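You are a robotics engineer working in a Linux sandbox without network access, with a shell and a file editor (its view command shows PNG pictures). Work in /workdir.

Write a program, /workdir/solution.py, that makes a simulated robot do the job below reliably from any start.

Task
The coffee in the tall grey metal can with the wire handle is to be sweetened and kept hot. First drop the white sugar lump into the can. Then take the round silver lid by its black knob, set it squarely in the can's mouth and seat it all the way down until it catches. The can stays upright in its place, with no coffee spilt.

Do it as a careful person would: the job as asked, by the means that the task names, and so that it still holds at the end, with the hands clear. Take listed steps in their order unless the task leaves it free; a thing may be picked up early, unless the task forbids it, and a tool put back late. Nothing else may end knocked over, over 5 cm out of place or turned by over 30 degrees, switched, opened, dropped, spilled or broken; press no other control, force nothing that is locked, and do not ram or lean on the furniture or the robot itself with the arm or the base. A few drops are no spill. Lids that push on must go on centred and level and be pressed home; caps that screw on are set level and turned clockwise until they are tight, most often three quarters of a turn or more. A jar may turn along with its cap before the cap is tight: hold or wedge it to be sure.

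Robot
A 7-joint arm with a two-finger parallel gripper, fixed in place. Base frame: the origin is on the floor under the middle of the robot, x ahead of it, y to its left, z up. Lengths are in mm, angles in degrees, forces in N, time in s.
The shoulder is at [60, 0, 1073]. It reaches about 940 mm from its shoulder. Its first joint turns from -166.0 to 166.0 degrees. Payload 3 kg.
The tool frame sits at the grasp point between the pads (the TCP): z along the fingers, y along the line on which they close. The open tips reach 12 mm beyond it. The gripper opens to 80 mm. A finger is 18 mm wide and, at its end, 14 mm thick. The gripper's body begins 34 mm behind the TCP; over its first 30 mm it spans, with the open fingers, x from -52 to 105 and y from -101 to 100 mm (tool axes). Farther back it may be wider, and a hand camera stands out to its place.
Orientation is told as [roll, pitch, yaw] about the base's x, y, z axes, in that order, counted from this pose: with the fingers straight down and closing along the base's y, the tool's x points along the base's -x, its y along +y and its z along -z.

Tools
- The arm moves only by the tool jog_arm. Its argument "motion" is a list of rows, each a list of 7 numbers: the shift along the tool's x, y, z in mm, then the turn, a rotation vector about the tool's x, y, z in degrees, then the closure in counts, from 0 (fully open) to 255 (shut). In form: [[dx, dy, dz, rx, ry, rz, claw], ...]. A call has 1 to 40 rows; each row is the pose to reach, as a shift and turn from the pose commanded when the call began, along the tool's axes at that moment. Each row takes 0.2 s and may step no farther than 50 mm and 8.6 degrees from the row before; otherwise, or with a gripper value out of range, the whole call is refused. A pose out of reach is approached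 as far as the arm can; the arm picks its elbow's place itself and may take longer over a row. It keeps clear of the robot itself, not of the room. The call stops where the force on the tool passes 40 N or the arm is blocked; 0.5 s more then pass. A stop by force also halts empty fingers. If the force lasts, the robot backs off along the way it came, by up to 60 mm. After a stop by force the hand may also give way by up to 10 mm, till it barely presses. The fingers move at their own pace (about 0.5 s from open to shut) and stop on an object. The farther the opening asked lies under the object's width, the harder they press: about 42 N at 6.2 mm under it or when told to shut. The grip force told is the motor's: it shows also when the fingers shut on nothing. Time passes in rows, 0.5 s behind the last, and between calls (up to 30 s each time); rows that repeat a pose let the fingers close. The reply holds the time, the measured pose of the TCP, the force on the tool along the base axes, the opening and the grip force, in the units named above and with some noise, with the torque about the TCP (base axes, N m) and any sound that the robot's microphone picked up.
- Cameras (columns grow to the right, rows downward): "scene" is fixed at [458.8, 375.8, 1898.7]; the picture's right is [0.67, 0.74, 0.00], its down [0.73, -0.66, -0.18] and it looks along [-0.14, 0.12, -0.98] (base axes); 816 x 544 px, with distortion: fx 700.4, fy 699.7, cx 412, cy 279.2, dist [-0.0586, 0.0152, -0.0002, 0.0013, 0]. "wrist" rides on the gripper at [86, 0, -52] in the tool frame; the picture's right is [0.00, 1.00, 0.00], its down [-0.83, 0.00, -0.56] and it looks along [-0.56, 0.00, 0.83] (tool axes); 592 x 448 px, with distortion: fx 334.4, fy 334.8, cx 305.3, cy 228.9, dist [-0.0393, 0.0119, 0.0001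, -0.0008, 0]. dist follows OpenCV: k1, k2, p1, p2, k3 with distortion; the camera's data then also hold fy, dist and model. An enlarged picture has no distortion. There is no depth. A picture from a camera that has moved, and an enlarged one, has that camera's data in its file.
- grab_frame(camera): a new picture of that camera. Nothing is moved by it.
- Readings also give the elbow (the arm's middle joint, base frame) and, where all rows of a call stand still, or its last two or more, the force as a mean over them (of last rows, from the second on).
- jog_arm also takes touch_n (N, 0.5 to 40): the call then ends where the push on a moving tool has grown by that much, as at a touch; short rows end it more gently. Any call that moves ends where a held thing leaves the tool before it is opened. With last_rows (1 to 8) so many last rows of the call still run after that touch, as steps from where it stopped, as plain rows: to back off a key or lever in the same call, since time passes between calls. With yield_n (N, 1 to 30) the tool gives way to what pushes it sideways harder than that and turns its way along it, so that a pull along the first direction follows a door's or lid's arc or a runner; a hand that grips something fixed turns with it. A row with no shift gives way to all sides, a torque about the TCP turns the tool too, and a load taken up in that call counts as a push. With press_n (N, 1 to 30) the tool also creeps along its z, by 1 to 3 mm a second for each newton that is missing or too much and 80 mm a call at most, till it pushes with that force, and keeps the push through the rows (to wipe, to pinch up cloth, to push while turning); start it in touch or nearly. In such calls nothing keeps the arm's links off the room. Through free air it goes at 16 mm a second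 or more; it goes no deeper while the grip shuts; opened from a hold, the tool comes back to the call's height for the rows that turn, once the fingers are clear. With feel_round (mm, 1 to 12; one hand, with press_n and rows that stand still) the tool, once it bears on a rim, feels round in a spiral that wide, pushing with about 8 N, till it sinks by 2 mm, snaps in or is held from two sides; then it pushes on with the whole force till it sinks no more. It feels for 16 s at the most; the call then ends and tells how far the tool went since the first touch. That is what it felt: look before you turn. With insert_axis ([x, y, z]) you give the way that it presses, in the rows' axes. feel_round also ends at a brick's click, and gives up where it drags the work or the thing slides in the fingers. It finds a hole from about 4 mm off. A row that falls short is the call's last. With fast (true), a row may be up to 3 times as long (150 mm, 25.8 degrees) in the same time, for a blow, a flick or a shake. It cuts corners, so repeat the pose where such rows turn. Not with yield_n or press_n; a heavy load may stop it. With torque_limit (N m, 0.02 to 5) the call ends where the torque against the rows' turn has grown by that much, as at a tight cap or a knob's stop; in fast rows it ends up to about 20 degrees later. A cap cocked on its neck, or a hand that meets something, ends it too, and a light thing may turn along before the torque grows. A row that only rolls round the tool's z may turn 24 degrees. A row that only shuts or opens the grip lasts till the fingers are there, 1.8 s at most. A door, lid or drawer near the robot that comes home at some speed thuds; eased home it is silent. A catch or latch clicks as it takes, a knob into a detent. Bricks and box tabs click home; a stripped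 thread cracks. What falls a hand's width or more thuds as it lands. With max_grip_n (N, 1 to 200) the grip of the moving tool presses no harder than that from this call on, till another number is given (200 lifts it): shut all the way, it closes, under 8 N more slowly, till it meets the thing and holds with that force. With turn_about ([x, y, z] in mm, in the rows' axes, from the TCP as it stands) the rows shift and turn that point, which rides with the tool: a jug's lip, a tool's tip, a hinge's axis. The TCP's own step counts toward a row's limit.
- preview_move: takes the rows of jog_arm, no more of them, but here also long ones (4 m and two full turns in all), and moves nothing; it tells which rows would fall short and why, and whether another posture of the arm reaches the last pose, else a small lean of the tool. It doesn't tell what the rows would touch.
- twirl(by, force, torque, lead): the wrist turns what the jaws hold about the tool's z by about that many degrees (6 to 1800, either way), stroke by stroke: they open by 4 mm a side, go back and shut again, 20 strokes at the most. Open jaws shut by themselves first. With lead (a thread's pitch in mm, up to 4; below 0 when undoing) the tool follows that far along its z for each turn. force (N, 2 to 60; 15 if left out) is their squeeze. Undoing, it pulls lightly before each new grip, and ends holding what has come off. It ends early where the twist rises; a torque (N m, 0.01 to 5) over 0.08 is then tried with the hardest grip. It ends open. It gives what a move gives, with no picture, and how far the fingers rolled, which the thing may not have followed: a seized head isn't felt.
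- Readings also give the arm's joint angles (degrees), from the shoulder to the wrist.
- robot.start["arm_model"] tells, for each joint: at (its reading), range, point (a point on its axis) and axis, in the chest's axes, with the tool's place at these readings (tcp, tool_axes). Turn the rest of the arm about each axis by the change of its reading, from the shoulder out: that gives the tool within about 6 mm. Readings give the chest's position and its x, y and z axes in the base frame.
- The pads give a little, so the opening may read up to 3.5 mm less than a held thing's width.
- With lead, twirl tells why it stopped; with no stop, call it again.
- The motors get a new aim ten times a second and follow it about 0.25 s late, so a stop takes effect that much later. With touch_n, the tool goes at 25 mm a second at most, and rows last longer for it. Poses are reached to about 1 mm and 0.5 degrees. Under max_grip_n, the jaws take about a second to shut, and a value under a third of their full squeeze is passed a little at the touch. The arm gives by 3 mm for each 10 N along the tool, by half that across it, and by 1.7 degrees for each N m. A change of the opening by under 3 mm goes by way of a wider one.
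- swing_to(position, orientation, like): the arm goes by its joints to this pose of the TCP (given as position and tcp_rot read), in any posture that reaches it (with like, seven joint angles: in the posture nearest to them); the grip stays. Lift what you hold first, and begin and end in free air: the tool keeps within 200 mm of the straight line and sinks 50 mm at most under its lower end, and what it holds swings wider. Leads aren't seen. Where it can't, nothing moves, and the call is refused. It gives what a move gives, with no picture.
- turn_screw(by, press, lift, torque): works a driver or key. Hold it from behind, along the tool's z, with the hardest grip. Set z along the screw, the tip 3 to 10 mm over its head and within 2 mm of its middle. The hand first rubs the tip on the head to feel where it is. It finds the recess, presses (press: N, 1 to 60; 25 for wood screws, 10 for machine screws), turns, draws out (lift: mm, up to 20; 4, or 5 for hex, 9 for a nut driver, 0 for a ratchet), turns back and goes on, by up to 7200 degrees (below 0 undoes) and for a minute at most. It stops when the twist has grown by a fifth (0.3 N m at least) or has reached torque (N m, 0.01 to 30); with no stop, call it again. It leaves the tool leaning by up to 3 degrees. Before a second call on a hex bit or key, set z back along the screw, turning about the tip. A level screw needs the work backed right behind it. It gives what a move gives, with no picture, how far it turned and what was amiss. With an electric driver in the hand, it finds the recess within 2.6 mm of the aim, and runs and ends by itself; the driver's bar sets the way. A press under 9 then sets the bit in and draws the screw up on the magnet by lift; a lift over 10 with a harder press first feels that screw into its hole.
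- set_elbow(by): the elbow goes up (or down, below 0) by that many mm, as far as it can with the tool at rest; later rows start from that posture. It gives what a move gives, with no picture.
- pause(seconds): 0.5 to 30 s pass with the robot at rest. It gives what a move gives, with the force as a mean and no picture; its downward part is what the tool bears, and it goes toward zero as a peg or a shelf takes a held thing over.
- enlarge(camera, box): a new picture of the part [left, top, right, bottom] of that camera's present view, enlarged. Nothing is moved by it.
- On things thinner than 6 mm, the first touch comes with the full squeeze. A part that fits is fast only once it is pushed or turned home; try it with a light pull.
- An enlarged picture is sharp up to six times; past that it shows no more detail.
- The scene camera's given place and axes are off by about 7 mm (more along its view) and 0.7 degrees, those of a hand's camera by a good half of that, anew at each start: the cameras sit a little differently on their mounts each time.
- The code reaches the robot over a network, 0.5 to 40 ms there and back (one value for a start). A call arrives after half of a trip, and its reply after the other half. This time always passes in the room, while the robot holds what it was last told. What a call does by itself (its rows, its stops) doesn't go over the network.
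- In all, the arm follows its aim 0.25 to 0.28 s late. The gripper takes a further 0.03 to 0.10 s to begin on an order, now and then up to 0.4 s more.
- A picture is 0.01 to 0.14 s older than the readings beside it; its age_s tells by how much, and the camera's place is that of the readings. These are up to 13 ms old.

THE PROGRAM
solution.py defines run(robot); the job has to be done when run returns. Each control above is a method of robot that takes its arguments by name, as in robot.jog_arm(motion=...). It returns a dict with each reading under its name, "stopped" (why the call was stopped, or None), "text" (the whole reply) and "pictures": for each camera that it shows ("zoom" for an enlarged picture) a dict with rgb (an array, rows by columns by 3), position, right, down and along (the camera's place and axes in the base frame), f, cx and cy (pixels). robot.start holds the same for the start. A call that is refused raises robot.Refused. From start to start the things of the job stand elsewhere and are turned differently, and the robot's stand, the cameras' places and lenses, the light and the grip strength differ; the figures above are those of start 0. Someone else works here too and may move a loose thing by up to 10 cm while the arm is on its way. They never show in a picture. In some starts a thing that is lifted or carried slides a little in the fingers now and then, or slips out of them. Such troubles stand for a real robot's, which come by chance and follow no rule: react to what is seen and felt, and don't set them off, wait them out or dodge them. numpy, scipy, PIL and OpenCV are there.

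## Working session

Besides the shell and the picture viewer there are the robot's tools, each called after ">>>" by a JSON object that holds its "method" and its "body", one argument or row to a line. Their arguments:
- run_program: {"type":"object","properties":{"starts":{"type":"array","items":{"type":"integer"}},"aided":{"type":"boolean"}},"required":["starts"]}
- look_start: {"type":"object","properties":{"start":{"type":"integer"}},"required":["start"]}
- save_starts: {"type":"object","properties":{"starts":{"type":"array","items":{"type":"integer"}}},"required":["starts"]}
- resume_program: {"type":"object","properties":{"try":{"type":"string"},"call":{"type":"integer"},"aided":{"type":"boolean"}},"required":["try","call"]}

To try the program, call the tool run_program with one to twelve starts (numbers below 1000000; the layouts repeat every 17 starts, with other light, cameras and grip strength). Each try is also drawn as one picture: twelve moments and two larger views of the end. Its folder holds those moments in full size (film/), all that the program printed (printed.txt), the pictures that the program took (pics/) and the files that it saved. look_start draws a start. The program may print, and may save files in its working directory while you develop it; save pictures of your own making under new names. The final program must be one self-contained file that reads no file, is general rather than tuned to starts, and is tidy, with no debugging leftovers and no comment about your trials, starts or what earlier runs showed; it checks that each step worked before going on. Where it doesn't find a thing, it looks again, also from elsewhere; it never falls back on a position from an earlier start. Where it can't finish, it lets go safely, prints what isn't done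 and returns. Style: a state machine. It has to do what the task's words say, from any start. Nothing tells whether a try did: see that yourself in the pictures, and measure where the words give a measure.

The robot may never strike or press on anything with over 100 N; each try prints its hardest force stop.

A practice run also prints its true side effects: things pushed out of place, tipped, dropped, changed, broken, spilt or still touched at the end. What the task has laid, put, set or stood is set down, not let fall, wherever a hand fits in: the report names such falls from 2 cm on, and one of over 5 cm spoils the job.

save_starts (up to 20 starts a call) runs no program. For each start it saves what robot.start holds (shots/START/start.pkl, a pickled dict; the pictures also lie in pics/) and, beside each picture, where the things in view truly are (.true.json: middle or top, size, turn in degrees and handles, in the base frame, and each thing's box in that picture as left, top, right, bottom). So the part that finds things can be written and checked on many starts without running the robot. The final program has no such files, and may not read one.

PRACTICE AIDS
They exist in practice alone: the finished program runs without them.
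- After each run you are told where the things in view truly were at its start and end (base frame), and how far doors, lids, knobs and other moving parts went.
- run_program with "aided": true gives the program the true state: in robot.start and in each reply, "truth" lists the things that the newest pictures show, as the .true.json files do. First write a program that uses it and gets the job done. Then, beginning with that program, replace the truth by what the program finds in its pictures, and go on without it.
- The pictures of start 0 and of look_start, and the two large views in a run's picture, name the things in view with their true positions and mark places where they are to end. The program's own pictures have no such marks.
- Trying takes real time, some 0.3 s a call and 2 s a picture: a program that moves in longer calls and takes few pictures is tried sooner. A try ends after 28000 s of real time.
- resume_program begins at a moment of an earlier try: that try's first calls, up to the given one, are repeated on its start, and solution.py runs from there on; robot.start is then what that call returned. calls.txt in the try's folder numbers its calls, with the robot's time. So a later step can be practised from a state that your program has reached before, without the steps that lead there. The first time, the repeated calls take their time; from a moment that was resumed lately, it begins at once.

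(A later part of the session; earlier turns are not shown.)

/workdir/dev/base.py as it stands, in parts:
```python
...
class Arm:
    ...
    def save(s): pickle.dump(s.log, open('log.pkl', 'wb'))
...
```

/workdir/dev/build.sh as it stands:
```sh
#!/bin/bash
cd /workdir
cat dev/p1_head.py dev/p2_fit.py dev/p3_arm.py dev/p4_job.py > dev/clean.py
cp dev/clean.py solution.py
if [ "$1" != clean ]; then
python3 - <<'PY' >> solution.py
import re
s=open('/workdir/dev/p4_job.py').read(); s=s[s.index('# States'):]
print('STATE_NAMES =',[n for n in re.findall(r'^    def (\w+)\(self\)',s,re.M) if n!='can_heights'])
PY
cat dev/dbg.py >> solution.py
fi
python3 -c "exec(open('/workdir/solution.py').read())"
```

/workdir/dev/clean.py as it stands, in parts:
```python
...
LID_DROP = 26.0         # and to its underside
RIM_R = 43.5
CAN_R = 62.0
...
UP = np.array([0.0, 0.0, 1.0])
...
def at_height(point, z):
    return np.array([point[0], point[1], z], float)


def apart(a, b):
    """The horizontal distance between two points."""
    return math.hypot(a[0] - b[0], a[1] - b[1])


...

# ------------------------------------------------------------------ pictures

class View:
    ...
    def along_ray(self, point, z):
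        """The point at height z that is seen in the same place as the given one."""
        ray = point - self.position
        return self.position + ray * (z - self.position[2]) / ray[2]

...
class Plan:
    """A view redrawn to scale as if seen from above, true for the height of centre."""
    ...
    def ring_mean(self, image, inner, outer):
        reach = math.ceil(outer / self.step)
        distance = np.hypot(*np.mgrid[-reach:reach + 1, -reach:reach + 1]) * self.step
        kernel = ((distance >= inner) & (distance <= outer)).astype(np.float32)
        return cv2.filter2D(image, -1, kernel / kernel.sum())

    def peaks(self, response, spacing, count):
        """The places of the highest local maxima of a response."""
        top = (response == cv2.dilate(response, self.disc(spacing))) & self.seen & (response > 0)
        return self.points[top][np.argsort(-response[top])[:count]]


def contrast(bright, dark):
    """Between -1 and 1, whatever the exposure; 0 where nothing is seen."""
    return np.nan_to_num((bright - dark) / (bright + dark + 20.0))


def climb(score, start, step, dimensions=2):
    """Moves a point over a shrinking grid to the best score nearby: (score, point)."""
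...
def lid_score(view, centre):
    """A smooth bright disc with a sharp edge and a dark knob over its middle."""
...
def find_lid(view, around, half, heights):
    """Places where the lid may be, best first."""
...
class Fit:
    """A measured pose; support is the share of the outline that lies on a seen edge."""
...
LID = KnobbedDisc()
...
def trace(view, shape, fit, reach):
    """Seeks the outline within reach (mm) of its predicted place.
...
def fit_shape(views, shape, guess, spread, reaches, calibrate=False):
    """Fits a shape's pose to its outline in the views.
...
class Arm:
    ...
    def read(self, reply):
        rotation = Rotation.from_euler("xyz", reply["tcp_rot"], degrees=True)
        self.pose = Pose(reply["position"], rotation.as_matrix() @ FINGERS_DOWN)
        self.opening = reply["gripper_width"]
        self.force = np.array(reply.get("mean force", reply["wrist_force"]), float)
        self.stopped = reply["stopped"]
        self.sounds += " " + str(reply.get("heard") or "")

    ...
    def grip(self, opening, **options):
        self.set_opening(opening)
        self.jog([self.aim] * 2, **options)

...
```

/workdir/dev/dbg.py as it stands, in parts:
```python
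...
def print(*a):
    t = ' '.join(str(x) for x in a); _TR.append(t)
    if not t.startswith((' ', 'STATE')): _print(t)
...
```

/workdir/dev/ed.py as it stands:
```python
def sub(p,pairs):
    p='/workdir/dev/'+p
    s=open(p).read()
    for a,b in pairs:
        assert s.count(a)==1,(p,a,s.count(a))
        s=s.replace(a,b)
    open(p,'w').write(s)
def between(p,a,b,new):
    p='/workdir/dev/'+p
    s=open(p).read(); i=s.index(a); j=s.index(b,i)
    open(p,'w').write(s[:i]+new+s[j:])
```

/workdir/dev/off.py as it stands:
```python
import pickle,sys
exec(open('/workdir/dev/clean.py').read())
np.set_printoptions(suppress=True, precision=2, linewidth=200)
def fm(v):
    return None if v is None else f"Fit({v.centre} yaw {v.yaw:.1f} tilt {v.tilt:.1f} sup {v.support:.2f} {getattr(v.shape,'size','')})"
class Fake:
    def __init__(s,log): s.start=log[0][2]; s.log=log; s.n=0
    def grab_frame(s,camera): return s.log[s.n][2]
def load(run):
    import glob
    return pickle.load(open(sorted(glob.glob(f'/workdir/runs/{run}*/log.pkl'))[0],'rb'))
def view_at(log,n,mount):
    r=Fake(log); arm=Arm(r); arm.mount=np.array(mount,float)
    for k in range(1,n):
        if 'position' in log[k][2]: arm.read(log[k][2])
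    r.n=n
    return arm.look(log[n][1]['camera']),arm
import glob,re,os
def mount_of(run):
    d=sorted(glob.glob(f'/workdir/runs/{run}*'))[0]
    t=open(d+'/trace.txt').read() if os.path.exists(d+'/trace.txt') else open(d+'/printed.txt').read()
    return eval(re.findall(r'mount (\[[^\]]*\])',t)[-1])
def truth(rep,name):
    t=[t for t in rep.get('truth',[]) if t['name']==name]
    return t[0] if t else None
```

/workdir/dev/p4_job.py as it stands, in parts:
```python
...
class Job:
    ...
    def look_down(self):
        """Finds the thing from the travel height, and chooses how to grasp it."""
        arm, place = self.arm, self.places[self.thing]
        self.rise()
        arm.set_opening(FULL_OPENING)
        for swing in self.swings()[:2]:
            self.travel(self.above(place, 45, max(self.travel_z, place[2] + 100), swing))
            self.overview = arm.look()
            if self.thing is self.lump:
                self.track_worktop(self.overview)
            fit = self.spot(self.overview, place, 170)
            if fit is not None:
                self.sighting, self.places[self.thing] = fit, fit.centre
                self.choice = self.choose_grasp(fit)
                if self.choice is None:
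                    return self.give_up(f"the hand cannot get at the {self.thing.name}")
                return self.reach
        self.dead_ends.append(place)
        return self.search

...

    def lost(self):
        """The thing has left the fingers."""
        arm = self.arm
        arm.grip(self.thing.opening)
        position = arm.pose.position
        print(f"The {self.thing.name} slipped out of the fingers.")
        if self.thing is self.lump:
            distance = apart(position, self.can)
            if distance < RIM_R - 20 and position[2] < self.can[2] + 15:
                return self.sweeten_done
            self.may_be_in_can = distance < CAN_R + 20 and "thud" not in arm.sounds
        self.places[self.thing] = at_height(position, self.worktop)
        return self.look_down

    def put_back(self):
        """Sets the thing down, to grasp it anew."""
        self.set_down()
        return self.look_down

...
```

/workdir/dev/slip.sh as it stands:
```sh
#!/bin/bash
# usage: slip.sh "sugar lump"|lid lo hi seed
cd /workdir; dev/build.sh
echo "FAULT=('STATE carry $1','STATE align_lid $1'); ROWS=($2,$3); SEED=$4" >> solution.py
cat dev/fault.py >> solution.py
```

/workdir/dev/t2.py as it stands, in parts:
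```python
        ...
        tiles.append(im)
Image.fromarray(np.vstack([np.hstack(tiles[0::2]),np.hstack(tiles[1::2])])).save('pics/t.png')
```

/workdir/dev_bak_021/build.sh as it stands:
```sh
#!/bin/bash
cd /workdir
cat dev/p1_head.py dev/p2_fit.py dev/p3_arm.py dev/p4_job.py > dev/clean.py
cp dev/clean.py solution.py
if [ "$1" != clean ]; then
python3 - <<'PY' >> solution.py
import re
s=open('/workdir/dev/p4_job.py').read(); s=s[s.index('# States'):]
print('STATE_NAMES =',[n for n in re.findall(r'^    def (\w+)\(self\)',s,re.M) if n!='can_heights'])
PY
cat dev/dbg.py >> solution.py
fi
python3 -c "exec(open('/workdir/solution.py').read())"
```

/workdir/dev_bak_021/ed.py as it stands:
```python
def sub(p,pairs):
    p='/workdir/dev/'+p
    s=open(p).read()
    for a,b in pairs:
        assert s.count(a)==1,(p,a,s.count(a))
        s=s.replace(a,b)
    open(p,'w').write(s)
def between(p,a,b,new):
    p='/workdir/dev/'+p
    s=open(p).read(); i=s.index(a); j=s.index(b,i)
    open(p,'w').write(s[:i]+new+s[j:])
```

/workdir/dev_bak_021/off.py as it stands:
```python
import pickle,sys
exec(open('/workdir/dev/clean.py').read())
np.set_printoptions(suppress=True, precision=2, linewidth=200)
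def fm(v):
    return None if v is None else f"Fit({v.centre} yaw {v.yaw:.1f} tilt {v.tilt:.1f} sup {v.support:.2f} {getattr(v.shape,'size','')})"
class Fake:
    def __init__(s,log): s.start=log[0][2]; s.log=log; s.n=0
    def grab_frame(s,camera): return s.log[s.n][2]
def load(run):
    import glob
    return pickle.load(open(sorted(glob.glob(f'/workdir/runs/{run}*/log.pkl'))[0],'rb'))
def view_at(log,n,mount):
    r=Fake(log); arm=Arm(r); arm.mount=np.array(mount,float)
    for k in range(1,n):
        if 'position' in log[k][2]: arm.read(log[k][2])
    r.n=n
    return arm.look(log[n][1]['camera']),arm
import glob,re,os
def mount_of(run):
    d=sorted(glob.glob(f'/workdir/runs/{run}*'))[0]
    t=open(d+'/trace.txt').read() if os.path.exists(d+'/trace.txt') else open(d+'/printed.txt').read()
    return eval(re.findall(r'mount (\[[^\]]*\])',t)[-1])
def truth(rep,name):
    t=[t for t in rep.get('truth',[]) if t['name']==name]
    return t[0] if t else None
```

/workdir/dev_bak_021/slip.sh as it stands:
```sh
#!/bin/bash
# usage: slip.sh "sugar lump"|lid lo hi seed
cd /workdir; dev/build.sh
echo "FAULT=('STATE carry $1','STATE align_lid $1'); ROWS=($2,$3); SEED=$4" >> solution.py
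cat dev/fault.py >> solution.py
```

>>> {"method": "run_program", "body": {
  "starts": [0,1,4,6,9,10,12,13],
  "aided": true
}}

```text
start 0: the program ran to its end; ended at 130 s after 66 calls; force stops 0; side effects: none; picture: runs/022_start0/film.png
truly, at the start (base frame, mm): sugar lump middle [238.0, 582.0, 857.0], turned -140.0 degrees; milk can middle [523.0, 512.0, 997.0], turned -135.0 degrees; milk can bail middle [590.0, 445.0, 1048.0], turned to -100.0 degrees (shut -100.0, open 0.0)
truly, at the end (base frame, mm): milk can middle [524.0, 513.0, 997.0], turned -135.0 degrees; milk can lid middle [524.0, 513.0, 1098.0], turned -130.0 degrees; milk can bail middle [591.0, 446.0, 1048.0], turned to -100.0 degrees (shut -100.0, open 0.0); medium ring knob middle [519.0, 335.0, 876.0], turned to 0.0 degrees (shut 0.0, open 170.0)
truly, parts that move: milk can bail turns from -100 (shut) to 0 (open) degrees: -100 at the start, -100 to -100 on the way, -100 at the end; medium ring knob turns from 0 (shut) to 170 (open) degrees: 0 at the start, 0 to 0 on the way, 0 at the end; large ring knob turns from 0 (shut) to 170 (open) degrees: 0 at the start, 0 to 0 on the way, 0 at the end; wok ring knob turns from 0 (shut) to 170 (open) degrees: 0 at the start, 0 to 0 on the way, 0 at the end; lighter button slides from 0 (shut) to 4 (open) mm: -0 at the start, -0 to -0 on the way, -0 at the end; crockery cupboard right drawer slides from 0 (shut) to 359 (open) mm: 0 at the start, 0 to 0 on the way, 0 at the end; pot cupboard left door turns from 0 (shut) to 100 (open) degrees: 0 at the start, 0 to 0 on the way, 0 at the end; flask pump slides from 0 (shut) to 22 (open) mm: -0 at the start, -0 to -0 on the way, -0 at the end
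SLIP at [526.5, 511.2, 1173.8] thud  []
The lid slipped out of the fingers.
Done: the sugar is in the coffee and the lid has caught.
survey measure_can look_down reach grasp carry drop_lump sweeten_done look_down reach grasp carry lost look_down search look_down reach grasp carry align_lid press_lid release_lid withdraw

start 1: the program ran to its end; ended at 101 s after 52 calls; force stops 0; side effects: none; picture: runs/022_start1/film.png
truly, at the start (base frame, mm): sugar lump middle [262.0, 503.0, 857.0], turned 101.0 degrees; milk can middle [453.0, 512.0, 997.0], turned -135.0 degrees; milk can bail middle [520.0, 445.0, 1048.0], turned to -100.0 degrees (shut -100.0, open 0.0)
truly, at the end (base frame, mm): sugar lump middle [437.0, 510.0, 951.0], turned 88.0 degrees; milk can middle [453.0, 512.0, 997.0], turned -135.0 degrees; milk can bail middle [520.0, 445.0, 1048.0], turned to -100.0 degrees (shut -100.0, open 0.0); medium ring knob middle [448.0, 335.0, 876.0], turned to 0.0 degrees (shut 0.0, open 170.0)
truly, parts that move: milk can bail turns from -100 (shut) to 0 (open) degrees: -100 at the start, -100 to -100 on the way, -100 at the end; medium ring knob turns from 0 (shut) to 170 (open) degrees: 0 at the start, 0 to 0 on the way, 0 at the end; large ring knob turns from 0 (shut) to 170 (open) degrees: 0 at the start, 0 to 0 on the way, 0 at the end; wok ring knob turns from 0 (shut) to 170 (open) degrees: 0 at the start, 0 to 0 on the way, 0 at the end; lighter button slides from 0 (shut) to 4 (open) mm: -0 at the start, -0 to -0 on the way, -0 at the end; flask pump slides from 0 (shut) to 22 (open) mm: -0 at the start, -0 to -0 on the way, -0 at the end; crockery cupboard right drawer slides from 0 (shut) to 359 (open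) mm: 0 at the start, 0 to 0 on the way, 0 at the end; simmer ring knob turns from 0 (shut) to 170 (open) degrees: 0 at the start, 0 to 0 on the way, 0 at the end
SLIP at [452.6, 513.0, 1173.6] thud  [([297.0, 697.0, 868.0], 147)]
The lid slipped out of the fingers.
Giving up: the lid was not found.
Not done: the lid is not seated on the can.
survey measure_can look_down reach grasp carry drop_lump sweeten_done look_down reach grasp carry lost look_down search withdraw

start 4: the program ran to its end; ended at 131 s after 66 calls; force stops 0; side effects: none; picture: runs/022_start4/film.png
truly, at the start (base frame, mm): sugar lump middle [458.0, 631.0, 857.0], turned 97.0 degrees; milk can middle [523.0, 441.0, 997.0], turned -135.0 degrees
truly, at the end (base frame, mm): milk can middle [523.0, 441.0, 997.0], turned -135.0 degrees; milk can lid middle [523.0, 441.0, 1098.0], turned -162.0 degrees; milk can bail middle [590.0, 374.0, 1048.0], turned to -100.0 degrees (shut -100.0, open 0.0); medium ring knob middle [519.0, 264.0, 876.0], turned to 0.0 degrees (shut 0.0, open 170.0)
truly, parts that move: milk can bail turns from -100 (shut) to 0 (open) degrees: -100 at the start, -100 to -100 on the way, -100 at the end; medium ring knob turns from 0 (shut) to 170 (open) degrees: 0 at the start, 0 to 0 on the way, 0 at the end; large ring knob turns from 0 (shut) to 170 (open) degrees: 0 at the start, 0 to 0 on the way, 0 at the end; wok ring knob turns from 0 (shut) to 170 (open) degrees: 0 at the start, 0 to 0 on the way, 0 at the end; simmer ring knob turns from 0 (shut) to 170 (open) degrees: 0 at the start, 0 to 0 on the way, 0 at the end; flask pump slides from 0 (shut) to 22 (open) mm: -0 at the start, -0 to -0 on the way, -0 at the end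; lighter button slides from 0 (shut) to 4 (open) mm: -0 at the start, -0 to -0 on the way, -0 at the end; crockery cupboard right drawer slides from 0 (shut) to 359 (open) mm: 0 at the start, 0 to 0 on the way, 0 at the end
SLIP at [524.4, 442.1, 1175.3] thud  []
The lid slipped out of the fingers.
Done: the sugar is in the coffee and the lid has caught.
survey measure_can look_down reach grasp carry drop_lump sweeten_done look_down reach grasp carry lost look_down search look_down reach grasp carry align_lid press_lid release_lid withdraw

start 6: the program ran to its end; ended at 133 s after 70 calls; force stops 0; side effects: none; picture: runs/022_start6/film.png
truly, at the start (base frame, mm): sugar lump middle [405.0, 735.0, 857.0], turned 85.0 degrees; milk can middle [559.0, 477.0, 997.0], turned -135.0 degrees
truly, at the end (base frame, mm): milk can middle [559.0, 477.0, 997.0], turned -135.0 degrees; milk can lid middle [559.0, 477.0, 1098.0], turned -171.0 degrees; milk can bail middle [625.0, 409.0, 1048.0], turned to -100.0 degrees (shut -100.0, open 0.0); medium ring knob middle [554.0, 299.0, 876.0], turned to 0.0 degrees (shut 0.0, open 170.0)
truly, parts that move: milk can bail turns from -100 (shut) to 0 (open) degrees: -100 at the start, -100 to -100 on the way, -100 at the end; medium ring knob turns from 0 (shut) to 170 (open) degrees: 0 at the start, 0 to 0 on the way, 0 at the end; large ring knob turns from 0 (shut) to 170 (open) degrees: 0 at the start, 0 to 0 on the way, 0 at the end; wok ring knob turns from 0 (shut) to 170 (open) degrees: 0 at the start, 0 to 0 on the way, 0 at the end; simmer ring knob turns from 0 (shut) to 170 (open) degrees: 0 at the start, 0 to 0 on the way, 0 at the end; lighter button slides from 0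 (shut) to 4 (open) mm: -0 at the start, -0 to -0 on the way, -0 at the end; press ram slides from 0 (shut) to 93 (open) mm: 0 at the start, 0 to 0 on the way, 0 at the end; crockery cupboard right drawer slides from 0 (shut) to 359 (open) mm: 0 at the start, 0 to 0 on the way, 0 at the end
SLIP at [556.1, 475.3, 1174.5] thud  []
The lid slipped out of the fingers.
Done: the sugar is in the coffee and the lid has caught.
survey measure_can look_down reach grasp carry drop_lump sweeten_done look_down reach grasp carry lost look_down search look_down reach grasp carry align_lid press_lid release_lid withdraw

start 9: the program ran to its end; ended at 106 s after 58 calls; force stops 0; side effects: none; picture: runs/022_start9/film.png
truly, at the start (base frame, mm): sugar lump middle [543.0, 246.0, 857.0], turned -35.0 degrees; milk can middle [682.0, -8.0, 997.0], turned 180.0 degrees; milk can bail middle [682.0, -103.0, 1048.0], turned to -100.0 degrees (shut -100.0, open 0.0)
truly, at the end (base frame, mm): milk can middle [682.0, -8.0, 997.0], turned 180.0 degrees; milk can lid middle [684.0, 16.0, 1098.0], turned 150.0 degrees; milk can bail middle [682.0, -103.0, 1048.0], turned to -100.0 degrees (shut -100.0, open 0.0); medium ring knob middle [554.0, -130.0, 876.0], turned to 0.0 degrees (shut 0.0, open 170.0)
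truly, parts that move: milk can bail turns from -100 (shut) to 0 (open) degrees: -100 at the start, -100 to -100 on the way, -100 at the end; medium ring knob turns from 0 (shut) to 170 (open) degrees: 0 at the start, 0 to 0 on the way, 0 at the end; large ring knob turns from 0 (shut) to 170 (open) degrees: 0 at the start, 0 to 0 on the way, 0 at the end; wok ring knob turns from 0 (shut) to 170 (open) degrees: 0 at the start, 0 to 0 on the way, 0 at the end; lighter button slides from 0 (shut) to 4 (open) mm: -0 at the start, -0 to -0 on the way, -0 at the end; crockery cupboard right drawer slides from 0 (shut) to 359 (open) mm: 0 at the start, 0 to 0 on the way, 0 at the end; simmer ring knob turns from 0 (shut) to 170 (open) degrees: 0 at the start, 0 to 0 on the way, 0 at the end
SLIP at [682.8, -6.9, 1171.0]   [([684.0, 16.0, 1098.0], 0)]
The lid slipped out of the fingers.
Giving up: the lid was not found.
Not done: the lid is not seated on the can.
survey measure_can look_down reach grasp carry drop_lump sweeten_done look_down reach grasp carry lost look_down search withdraw

start 10: the program ran to its end; ended at 133 s after 69 calls; force stops 0; side effects: none; picture: runs/022_start10/film.png
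truly, at the start (base frame, mm): sugar lump middle [419.0, 544.0, 857.0], turned 74.0 degrees; milk can middle [488.0, 406.0, 997.0], turned -135.0 degrees; milk can bail middle [555.0, 339.0, 1048.0], turned to -100.0 degrees (shut -100.0, open 0.0)
truly, at the end (base frame, mm): milk can middle [488.0, 406.0, 997.0], turned -135.0 degrees; milk can lid middle [488.0, 406.0, 1098.0], turned 169.0 degrees; milk can bail middle [555.0, 339.0, 1048.0], turned to -100.0 degrees (shut -100.0, open 0.0); medium ring knob middle [484.0, 229.0, 876.0], turned to 0.0 degrees (shut 0.0, open 170.0)
truly, parts that move: milk can bail turns from -100 (shut) to 0 (open) degrees: -100 at the start, -100 to -100 on the way, -100 at the end; medium ring knob turns from 0 (shut) to 170 (open) degrees: 0 at the start, 0 to 0 on the way, 0 at the end; large ring knob turns from 0 (shut) to 170 (open) degrees: 0 at the start, 0 to 0 on the way, 0 at the end; wok ring knob turns from 0 (shut) to 170 (open) degrees: 0 at the start, 0 to 0 on the way, 0 at the end; simmer ring knob turns from 0 (shut) to 170 (open) degrees: 0 at the start, 0 to 0 on the way, 0 at the end; lighter button slides from 0 (shut) to 4 (open) mm: -0 at the start, -0 to -0 on the way, -0 at the end; crockery cupboard right drawer slides from 0 (shut) to 359 (open) mm: 0 at the start, 0 to 0 on the way, 0 at the end
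SLIP at [486.4, 404.4, 1174.8] thud  []
The lid slipped out of the fingers.
Done: the sugar is in the coffee and the lid has caught.
survey measure_can look_down reach grasp carry drop_lump sweeten_done look_down reach grasp carry lost look_down search look_down reach grasp carry align_lid press_lid release_lid withdraw

start 12: the program ran to its end; ended at 123 s after 64 calls; force stops 0; side effects: none; picture: runs/022_start12/film.png
truly, at the start (base frame, mm): sugar lump middle [155.0, 619.0, 857.0], turned -58.0 degrees; milk can middle [453.0, 441.0, 997.0], turned -135.0 degrees; milk can bail middle [520.0, 374.0, 1048.0], turned to -100.0 degrees (shut -100.0, open 0.0)
truly, at the end (base frame, mm): milk can middle [453.0, 441.0, 997.0], turned -135.0 degrees; milk can lid middle [453.0, 441.0, 1098.0], turned 170.0 degrees; milk can bail middle [520.0, 374.0, 1048.0], turned to -100.0 degrees (shut -100.0, open 0.0); medium ring knob middle [448.0, 264.0, 876.0], turned to 0.0 degrees (shut 0.0, open 170.0)
truly, parts that move: milk can bail turns from -100 (shut) to 0 (open) degrees: -100 at the start, -100 to -100 on the way, -100 at the end; medium ring knob turns from 0 (shut) to 170 (open) degrees: 0 at the start, 0 to 0 on the way, 0 at the end; large ring knob turns from 0 (shut) to 170 (open) degrees: 0 at the start, 0 to 0 on the way, 0 at the end; wok ring knob turns from 0 (shut) to 170 (open) degrees: 0 at the start, 0 to 0 on the way, 0 at the end; simmer ring knob turns from 0 (shut) to 170 (open) degrees: 0 at the start, 0 to 0 on the way, 0 at the end; lighter button slides from 0 (shut) to 4 (open) mm: -0 at the start, -0 to -0 on the way, -0 at the end; crockery cupboard right drawer slides from 0 (shut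) to 359 (open) mm: 0 at the start, 0 to 0 on the way, 0 at the end
SLIP at [418.4, 466.4, 1171.8] thud  [([310.0, 578.0, 866.0], 0)]
The lid slipped out of the fingers.
Done: the sugar is in the coffee and the lid has caught.
survey measure_can look_down reach grasp carry drop_lump sweeten_done look_down reach grasp carry lost look_down reach grasp carry align_lid press_lid release_lid withdraw

start 13: the program ran to its end; ended at 109 s after 62 calls; force stops 0; side effects: none; picture: runs/022_start13/film.png
truly, at the start (base frame, mm): sugar lump middle [217.0, 730.0, 857.0], turned 19.0 degrees; milk can middle [453.0, 512.0, 997.0], turned -135.0 degrees; milk can bail middle [520.0, 445.0, 1048.0], turned to -100.0 degrees (shut -100.0, open 0.0)
truly, at the end (base frame, mm): milk can middle [453.0, 512.0, 997.0], turned -135.0 degrees; milk can lid middle [453.0, 512.0, 1098.0], turned -161.0 degrees; milk can bail middle [520.0, 445.0, 1048.0], turned to -100.0 degrees (shut -100.0, open 0.0); medium ring knob middle [448.0, 335.0, 876.0], turned to 0.0 degrees (shut 0.0, open 170.0)
truly, parts that move: milk can bail turns from -100 (shut) to 0 (open) degrees: -100 at the start, -100 to -100 on the way, -100 at the end; medium ring knob turns from 0 (shut) to 170 (open) degrees: 0 at the start, 0 to 0 on the way, 0 at the end; large ring knob turns from 0 (shut) to 170 (open) degrees: 0 at the start, 0 to 0 on the way, 0 at the end; wok ring knob turns from 0 (shut) to 170 (open) degrees: 0 at the start, 0 to 0 on the way, 0 at the end; simmer ring knob turns from 0 (shut) to 170 (open) degrees: 0 at the start, 0 to 0 on the way, 0 at the end; lighter button slides from 0 (shut) to 4 (open) mm: -0 at the start, -0 to -0 on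 the way, -0 at the end; crockery cupboard right drawer slides from 0 (shut) to 359 (open) mm: 0 at the start, 0 to 0 on the way, 0 at the end
SLIP at [451.2, 512.5, 1174.7]   [([430.0, 536.0, 1098.0], 0)]
The lid slipped out of the fingers.
Done: the sugar is in the coffee and the lid has caught.
survey measure_can look_down reach grasp carry drop_lump sweeten_done look_down reach grasp carry lost look_down reach grasp carry align_lid press_lid release_lid withdraw
```

```bash
cd /workdir && sed -n '/STATE lost/,$p' runs/022_start9/trace.txt | grep -v -e 'spot_.* -> None' | cut -c1-200 | head -12; sed -n '/STATE lost/,$p' runs/022_start1/trace.txt | grep -v -e 'spot_.* -> None' | cut -c1-200 | head -12; python3 - <<'E'
import sys; sys.path.insert(0,'dev')
from off import *
from PIL import Image
ims=[]
for run in ('022_start9','022_start1'):
    log=load(run); t=open(glob.glob(f'runs/{run}/trace.txt')[0]).read(); t=t[t.index('STATE lost'):]
    ns=[int(n) for n in re.findall(r'#(\d+) grab_frame',t)][:3]
    row=[]
    for n in ns:
        im=np.asarray(list(log[n][2]['pictures'].values())[0]['rgb']); row.append(cv2.resize(im,(round(im.shape[1]*448/im.shape[0]),448)))
    ims.append(np.hstack(row))
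Image.fromarray(np.vstack(ims).astype(np.uint8)).save('pics/t.png')
E
```

```text
STATE lost lid worktop 852.0 can [ 682.4   -7.6 1082.5]
  #43 jog_arm 2  t=84.8 p=[682.8, -6.9, 1171.0] r=[0.3, -0.1, -0.3] F=[0.16, -0.24, -0.12] w=45.7 g=0.1
The lid slipped out of the fingers.
STATE look_down lid worktop 852.0 can [ 682.4   -7.6 1082.5]
  #44 jog_arm 7  t=86.7 p=[649.0, -37.2, 1159.1] r=[0.0, 0.1, 39.1] F=[0.02, 0.13, 0.23] w=79.6 g=0.0
  #45 grab_frame {'camera': 'wrist'} [('lump', 686.0, -16.0, 951.0, -155.0, 100), ('can', 682.0, -8.0, 997.0, 180.0, 0), ('lid', 684.0, 16.0, 1098.0, 150.0, 0)]
  #46 jog_arm 12  t=90.0 p=[649.9, 19.9, 1159.6] r=[0.0, 0.0, -40.7] F=[-0.05, 0.27, 0.07] w=79.6 g=0.1
  #47 grab_frame {'camera': 'wrist'} [('lump', 686.0, -16.0, 951.0, -155.0, 100), ('can', 682.0, -8.0, 997.0, 180.0, 0), ('lid', 684.0, 16.0, 1098.0, 150.0, 0)]
STATE search lid worktop 852.0 can [ 682.4   -7.6 1082.5]
  #48 grab_frame {'camera': 'scene'} [('can', 682.0, -8.0, 997.0, 180.0, 0), ('lid', 684.0, 16.0, 1098.0, 150.0, 0)]
  #49 jog_arm 9  t=93.7 p=[450.3, 97.5, 1218.6] r=[-0.1, 0.1, 14.2] F=[-0.41, -0.1, 0.06] w=79.6 g=0.0
  #50 grab_frame {'camera': 'scene'} [('can', 682.0, -8.0, 997.0, 180.0, 0), ('lid', 684.0, 16.0, 1098.0, 150.0, 0)]
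STATE lost lid worktop 853.2 can [ 452.4  512.  1082.4]
  #37 jog_arm 2  t=80.4 p=[452.6, 513.0, 1173.6] r=[-0.1, 0.0, 52.8] F=[-0.13, 0.17, -0.07] w=46.5 g=0.0
The lid slipped out of the fingers.
STATE look_down lid worktop 853.2 can [ 452.4  512.  1082.4]
  #38 jog_arm 7  t=82.3 p=[453.5, 467.8, 1157.5] r=[-0.1, -0.1, 92.5] F=[0.26, -0.34, -0.21] w=79.5 g=0.1
  #39 grab_frame {'camera': 'wrist'} [('lump', 437.0, 510.0, 951.0, 88.0, 100), ('can', 453.0, 512.0, 997.0, -135.0, 0), ('lid', 297.0, 697.0, 868.0, -40.0, 147)]
  #40 jog_arm 12  t=85.8 p=[407.8, 503.4, 1158.2] r=[0.0, 0.1, 12.3] F=[-0.01, 0.32, -0.03] w=79.5 g=0.0
  #41 grab_frame {'camera': 'wrist'} [('lump', 437.0, 510.0, 951.0, 88.0, 100), ('can', 453.0, 512.0, 997.0, -135.0, 0), ('lid', 297.0, 697.0, 868.0, -40.0, 147)]
STATE search lid worktop 853.2 can [ 452.4  512.  1082.4]
  #42 grab_frame {'camera': 'scene'} [('can', 453.0, 512.0, 997.0, -135.0, 0), ('lid', 297.0, 697.0, 868.0, -40.0, 147)]
  #43 jog_arm 9  t=89.3 p=[211.9, 369.4, 1218.1] r=[0.3, -0.1, 67.1] F=[-0.9, 0.04, -0.19] w=79.5 g=0.1
  #44 grab_frame {'camera': 'scene'} [('lump', 437.0, 510.0, 951.0, 88.0, 100), ('can', 453.0, 512.0, 997.0, -135.0, 0)]
```

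View /workdir/pics/t.png

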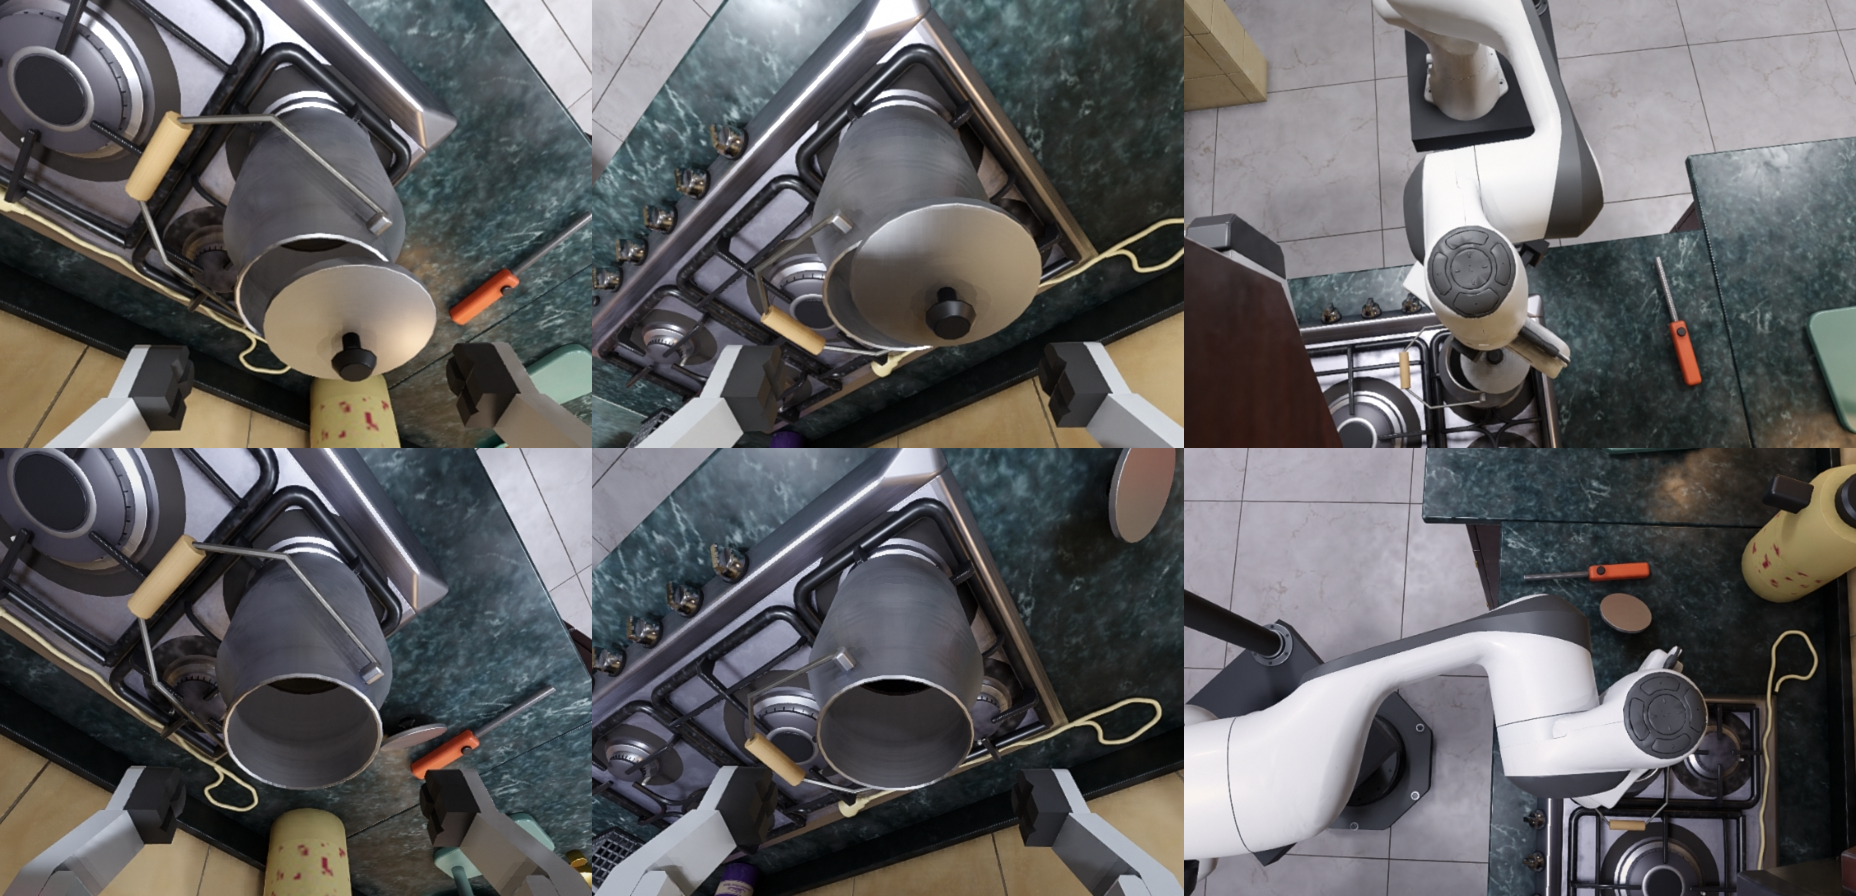

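```bash
cd /workdir && python3 - <<'E'
import sys; sys.path.insert(0,'dev')
from off import *
run='022_start9'; log=load(run); m=mount_of(run)
T=np.array([684,16,1108.])
for n in (45,47,48,50,51):
    v,arm=view_at(log,n,m)
    print(n,log[n][1],'score at truth',lid_score(v,T),climb(lambda p:lid_score(v,p),T,3.0,3), fm(fit_shape([v],LID,Fit(T),[30,30,80,10,10,0],(8,5,3,2))))
    H=852+np.arange(120,320,12.)
    plan = Plan(v, at_height([682,-7], np.mean(H)), 170, 2.0)
    knobs = contrast(plan.ring_mean(plan.grey, 15, 30), plan.ring_mean(plan.grey, 0, 7))
    pk=plan.peaks(knobs,12,40)
    d=[apart(v.along_ray(k,1110),T) for k in pk]; print('  nearest peak',np.argmin(d),min(d),v.along_ray(pk[np.argmin(d)],1110), find_lid(v,np.array([682,-7,0]),170,H))
E
```

```text
45 {'camera': 'wrist'} score at truth 0.71140885 (np.float32(0.7371584), array([ 684.  ,   18.25, 1108.  ])) Fit([ 684.02   15.81 1109.35] yaw -0.0 tilt 0.1 sup 0.91 )
  nearest peak 0 18.669914419650517 [ 671.66    1.99 1110.  ] []
47 {'camera': 'wrist'} score at truth 0.46259165 (np.float32(0.48622614), array([ 684.  ,   18.25, 1110.25])) Fit([ 683.76   16.59 1109.34] yaw 0.0 tilt 0.0 sup 0.92 )
  nearest peak 9 4.989698765312576 [ 684.79   11.07 1110.  ] [array([ 677.31,   16.79, 1116.  ])]
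48 {'camera': 'scene'} score at truth 0.0 (np.float32(0.0), array([ 684.,   16., 1108.])) Fit([ 704.65    7.4  1157.77] yaw 1.0 tilt 32.5 sup 0.41 )
  nearest peak 11 23.672177085427204 [ 707.5    18.86 1110.  ] [array([ 701.92,   20.75, 1032.  ]), array([ 646.43,   22.34, 1128.  ]), array([ 738.17,   66.09, 1116.  ])]
50 {'camera': 'scene'} score at truth 0.0 (np.float32(0.0), array([ 684.,   16., 1108.])) Fit([ 713.59   15.16 1261.23] yaw 3.7 tilt 31.6 sup 0.57 )
  nearest peak 9 28.595044969132918 [ 711.29   24.54 1110.  ] [array([702.52,  20.43, 996.  ])]
51 {'camera': 'wrist'} score at truth 0.0 (0.0, array([ 684.,   16., 1108.])) Fit([ 683.44   15.88 1108.18] yaw 0.0 tilt 0.6 sup 0.96 )
  nearest peak 16 14.31535979204605 [ 687.89   29.78 1110.  ] []
```

```bash
cd /workdir && python3 - <<'E'
import sys; sys.path.insert(0,'dev')
from ed import *
between('p4_job.py','    def lost(self):','    def put_back','''    def lost(self):
        """The thing has left the fingers: it is sought under the place where it did."""
        arm = self.arm
        arm.grip(self.thing.opening)
        print(f"The {self.thing.name} slipped out of the fingers.")
        position = arm.pose.position
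        distance = apart(position, self.can)
        self.places[self.thing] = at_height(position, self.worktop)
        if distance < CAN_R + 20 and "thud" not in arm.sounds:
            if self.thing is self.lid:
                self.places[self.lid] = self.can + LID_DROP * UP
            elif distance < RIM_R - 20 and position[2] < self.can[2] + 15:
                return self.sweeten_done
            else:
                self.may_be_in_can = True
        return self.look_down

''')
sub('p4_job.py',[("place[2] + 100), swing))","place[2] + 180), swing))")])
E
dev/slip.sh lid -1 0 2
```

```text
(no output)
```

>>> {"method": "run_program", "body": {
  "starts": [9,13,2,5,11,15],
  "aided": true
}}

```text
start 9: the program ran to its end; ended at 112 s after 63 calls; force stops 0; side effects: none; picture: runs/023_start9/film.png
truly, at the start (base frame, mm): sugar lump middle [543.0, 246.0, 857.0], turned -35.0 degrees; milk can middle [682.0, -8.0, 997.0], turned 180.0 degrees; milk can bail middle [682.0, -103.0, 1048.0], turned to -100.0 degrees (shut -100.0, open 0.0)
truly, at the end (base frame, mm): milk can middle [682.0, -8.0, 997.0], turned -180.0 degrees; milk can lid middle [682.0, -8.0, 1098.0], turned 153.0 degrees; milk can bail middle [682.0, -103.0, 1048.0], turned to -100.0 degrees (shut -100.0, open 0.0); medium ring knob middle [554.0, -130.0, 876.0], turned to 0.0 degrees (shut 0.0, open 170.0)
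truly, parts that move: milk can bail turns from -100 (shut) to 0 (open) degrees: -100 at the start, -100 to -100 on the way, -100 at the end; medium ring knob turns from 0 (shut) to 170 (open) degrees: 0 at the start, 0 to 0 on the way, 0 at the end; large ring knob turns from 0 (shut) to 170 (open) degrees: 0 at the start, 0 to 0 on the way, 0 at the end; wok ring knob turns from 0 (shut) to 170 (open) degrees: 0 at the start, 0 to 0 on the way, 0 at the end; lighter button slides from 0 (shut) to 4 (open) mm: -0 at the start, -0 to -0 on the way, -0 at the end; crockery cupboard right drawer slides from 0 (shut) to 359 (open) mm: 0 at the start, 0 to 0 on the way, 0 at the end; simmer ring knob turns from 0 (shut) to 170 (open) degrees: 0 at the start, 0 to 0 on the way, 0 at the end
SLIP at [682.7, -7.5, 1173.2]   [([684.0, 28.0, 1098.0], 0)]
The lid slipped out of the fingers.
Done: the sugar is in the coffee and the lid has caught.
survey measure_can look_down reach grasp carry drop_lump sweeten_done look_down reach grasp carry lost look_down reach grasp carry align_lid press_lid release_lid withdraw

start 13: the program ran to its end; ended at 115 s after 66 calls; force stops 0; side effects: none; picture: runs/023_start13/film.png
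truly, at the start (base frame, mm): sugar lump middle [217.0, 730.0, 857.0], turned 19.0 degrees; milk can middle [453.0, 512.0, 997.0], turned -135.0 degrees; milk can bail middle [520.0, 445.0, 1048.0], turned to -100.0 degrees (shut -100.0, open 0.0)
truly, at the end (base frame, mm): milk can middle [452.0, 512.0, 997.0], turned -135.0 degrees; milk can lid middle [452.0, 512.0, 1098.0], turned -161.0 degrees; milk can bail middle [519.0, 445.0, 1048.0], turned to -100.0 degrees (shut -100.0, open 0.0); medium ring knob middle [448.0, 335.0, 876.0], turned to 0.0 degrees (shut 0.0, open 170.0)
truly, parts that move: milk can bail turns from -100 (shut) to 0 (open) degrees: -100 at the start, -100 to -100 on the way, -100 at the end; medium ring knob turns from 0 (shut) to 170 (open) degrees: 0 at the start, 0 to 0 on the way, 0 at the end; large ring knob turns from 0 (shut) to 170 (open) degrees: 0 at the start, 0 to 0 on the way, 0 at the end; wok ring knob turns from 0 (shut) to 170 (open) degrees: 0 at the start, 0 to 0 on the way, 0 at the end; simmer ring knob turns from 0 (shut) to 170 (open) degrees: 0 at the start, 0 to 0 on the way, 0 at the end; lighter button slides from 0 (shut) to 4 (open) mm: -0 at the start, -0 to -0 on the way, -0 at the end; crockery cupboard right drawer slides from 0 (shut) to 359 (open) mm: 0 at the start, 0 to 0 on the way, 0 at the end
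SLIP at [450.5, 511.9, 1175.1]   [([424.0, 537.0, 1098.0], 0)]
The lid slipped out of the fingers.
Done: the sugar is in the coffee and the lid has caught.
survey measure_can look_down reach grasp carry drop_lump sweeten_done look_down reach grasp carry lost look_down reach grasp carry align_lid press_lid release_lid withdraw

start 2: the program ran to its end; ended at 99 s after 51 calls; force stops 0; side effects: none; picture: runs/023_start2/film.png
truly, at the start (base frame, mm): sugar lump middle [175.0, 669.0, 857.0], turned 148.0 degrees; milk can middle [452.0, 512.0, 997.0], turned -135.0 degrees; milk can bail middle [519.0, 445.0, 1048.0], turned to -100.0 degrees (shut -100.0, open 0.0)
truly, at the end (base frame, mm): sugar lump middle [438.0, 510.0, 951.0], turned 88.0 degrees; milk can middle [452.0, 512.0, 997.0], turned -135.0 degrees; milk can bail middle [519.0, 445.0, 1048.0], turned to -100.0 degrees (shut -100.0, open 0.0); medium ring knob middle [448.0, 335.0, 876.0], turned to 0.0 degrees (shut 0.0, open 170.0)
truly, parts that move: milk can bail turns from -100 (shut) to 0 (open) degrees: -100 at the start, -100 to -100 on the way, -100 at the end; medium ring knob turns from 0 (shut) to 170 (open) degrees: 0 at the start, 0 to 0 on the way, 0 at the end; large ring knob turns from 0 (shut) to 170 (open) degrees: 0 at the start, 0 to 0 on the way, 0 at the end; wok ring knob turns from 0 (shut) to 170 (open) degrees: 0 at the start, 0 to 0 on the way, 0 at the end; simmer ring knob turns from 0 (shut) to 170 (open) degrees: 0 at the start, 0 to 0 on the way, 0 at the end; lighter button slides from 0 (shut) to 4 (open) mm: -0 at the start, -0 to -0 on the way, -0 at the end; crockery cupboard right drawer slides from 0 (shut)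 to 359 (open) mm: 0 at the start, 0 to 0 on the way, 0 at the end; small ring knob turns from 0 (shut) to 170 (open) degrees: 0 at the start, 0 to 0 on the way, 0 at the end
SLIP at [451.8, 511.4, 1172.9] thud  [([439.0, 655.0, 898.0], 55)]
The lid slipped out of the fingers.
Giving up: the lid was not found.
Not done: the lid is not seated on the can.
survey measure_can look_down reach grasp carry drop_lump sweeten_done look_down reach grasp carry lost look_down search withdraw

start 5: the program ran to its end; ended at 115 s after 66 calls; force stops 0; side effects: none; picture: runs/023_start5/film.png
truly, at the start (base frame, mm): sugar lump middle [314.0, 506.0, 857.0], turned -140.0 degrees; milk can middle [523.0, 512.0, 997.0], turned -135.0 degrees
truly, at the end (base frame, mm): milk can middle [523.0, 512.0, 997.0], turned -135.0 degrees; milk can lid middle [523.0, 512.0, 1098.0], turned -143.0 degrees; milk can bail middle [590.0, 445.0, 1048.0], turned to -100.0 degrees (shut -100.0, open 0.0); medium ring knob middle [519.0, 335.0, 876.0], turned to 0.0 degrees (shut 0.0, open 170.0)
truly, parts that move: milk can bail turns from -100 (shut) to 0 (open) degrees: -100 at the start, -100 to -100 on the way, -100 at the end; medium ring knob turns from 0 (shut) to 170 (open) degrees: 0 at the start, 0 to 0 on the way, 0 at the end; large ring knob turns from 0 (shut) to 170 (open) degrees: 0 at the start, 0 to 0 on the way, 0 at the end; wok ring knob turns from 0 (shut) to 170 (open) degrees: 0 at the start, 0 to 0 on the way, 0 at the end; simmer ring knob turns from 0 (shut) to 170 (open) degrees: 0 at the start, 0 to 0 on the way, 0 at the end; lighter button slides from 0 (shut) to 4 (open) mm: -0 at the start, -0 to -0 on the way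, -0 at the end; pot cupboard left door turns from 0 (shut) to 100 (open) degrees: 0 at the start, 0 to 0 on the way, 0 at the end; crockery cupboard right drawer slides from 0 (shut) to 359 (open) mm: 0 at the start, 0 to 0 on the way, 0 at the end
SLIP at [521.1, 508.4, 1174.4]   [([499.0, 530.0, 1098.0], 0)]
The lid slipped out of the fingers.
Done: the sugar is in the coffee and the lid has caught.
survey measure_can look_down reach grasp carry drop_lump sweeten_done look_down reach grasp carry lost look_down reach grasp carry align_lid press_lid release_lid withdraw

start 11: the program ran to its end; ended at 109 s after 61 calls; force stops 0; side effects: none; picture: runs/023_start11/film.png
truly, at the start (base frame, mm): sugar lump middle [347.0, 480.0, 857.0], turned -151.0 degrees; milk can middle [523.0, 441.0, 997.0], turned -135.0 degrees
truly, at the end (base frame, mm): milk can middle [523.0, 441.0, 997.0], turned -135.0 degrees; milk can lid middle [523.0, 441.0, 1098.0], turned -153.0 degrees; milk can bail middle [590.0, 374.0, 1048.0], turned to -100.0 degrees (shut -100.0, open 0.0); medium ring knob middle [519.0, 264.0, 876.0], turned to 0.0 degrees (shut 0.0, open 170.0)
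truly, parts that move: milk can bail turns from -100 (shut) to 0 (open) degrees: -100 at the start, -100 to -100 on the way, -100 at the end; medium ring knob turns from 0 (shut) to 170 (open) degrees: 0 at the start, 0 to 0 on the way, 0 at the end; large ring knob turns from 0 (shut) to 170 (open) degrees: 0 at the start, 0 to 0 on the way, 0 at the end; wok ring knob turns from 0 (shut) to 170 (open) degrees: 0 at the start, 0 to 0 on the way, 0 at the end; simmer ring knob turns from 0 (shut) to 170 (open) degrees: 0 at the start, 0 to 0 on the way, 0 at the end; lighter button slides from 0 (shut) to 4 (open) mm: -0 at the start, -0 to -0 on the way, -0 at the end; flask pump slides from 0 (shut) to 22 (open) mm: -0 at the start, -0 to -0 on the way, -0 at the end; press ram slides from 0 (shut) to 93 (open) mm: 0 at the start, 0 to 0 on the way, 0 at the end
SLIP at [522.6, 440.1, 1172.9]   [([528.0, 435.0, 1098.0], 0)]
The lid slipped out of the fingers.
Done: the sugar is in the coffee and the lid has caught.
survey measure_can look_down reach grasp carry drop_lump sweeten_done look_down reach grasp carry lost look_down reach grasp carry align_lid press_lid release_lid withdraw

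start 15: the program ran to its end; ended at 110 s after 64 calls; force stops 0; side effects: none; picture: runs/023_start15/film.png
truly, at the start (base frame, mm): sugar lump middle [240.0, 549.0, 857.0], turned -26.0 degrees; milk can middle [453.0, 512.0, 997.0], turned -135.0 degrees
truly, at the end (base frame, mm): milk can middle [453.0, 512.0, 997.0], turned -135.0 degrees; milk can lid middle [453.0, 512.0, 1098.0], turned -161.0 degrees; milk can bail middle [520.0, 445.0, 1048.0], turned to -100.0 degrees (shut -100.0, open 0.0); medium ring knob middle [448.0, 335.0, 876.0], turned to 0.0 degrees (shut 0.0, open 170.0)
truly, parts that move: milk can bail turns from -100 (shut) to 0 (open) degrees: -100 at the start, -100 to -100 on the way, -100 at the end; medium ring knob turns from 0 (shut) to 170 (open) degrees: 0 at the start, 0 to 0 on the way, 0 at the end; large ring knob turns from 0 (shut) to 170 (open) degrees: 0 at the start, 0 to 0 on the way, 0 at the end; wok ring knob turns from 0 (shut) to 170 (open) degrees: 0 at the start, 0 to 0 on the way, 0 at the end; simmer ring knob turns from 0 (shut) to 170 (open) degrees: 0 at the start, 0 to 0 on the way, 0 at the end; lighter button slides from 0 (shut) to 4 (open) mm: -0 at the start, -0 to -0 on the way, -0 at the end; flask pump slides from 0 (shut) to 22 (open) mm: -0 at the start, -0 to -0 on the way, -0 at the end
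SLIP at [451.3, 512.1, 1174.4]   [([425.0, 540.0, 1098.0], 0)]
The lid slipped out of the fingers.
Done: the sugar is in the coffee and the lid has caught.
survey measure_can look_down reach grasp carry drop_lump sweeten_done look_down reach grasp carry lost look_down reach grasp carry align_lid press_lid release_lid withdraw
```

```bash
cd /workdir && dev/build.sh
```

```text
(no output)
```

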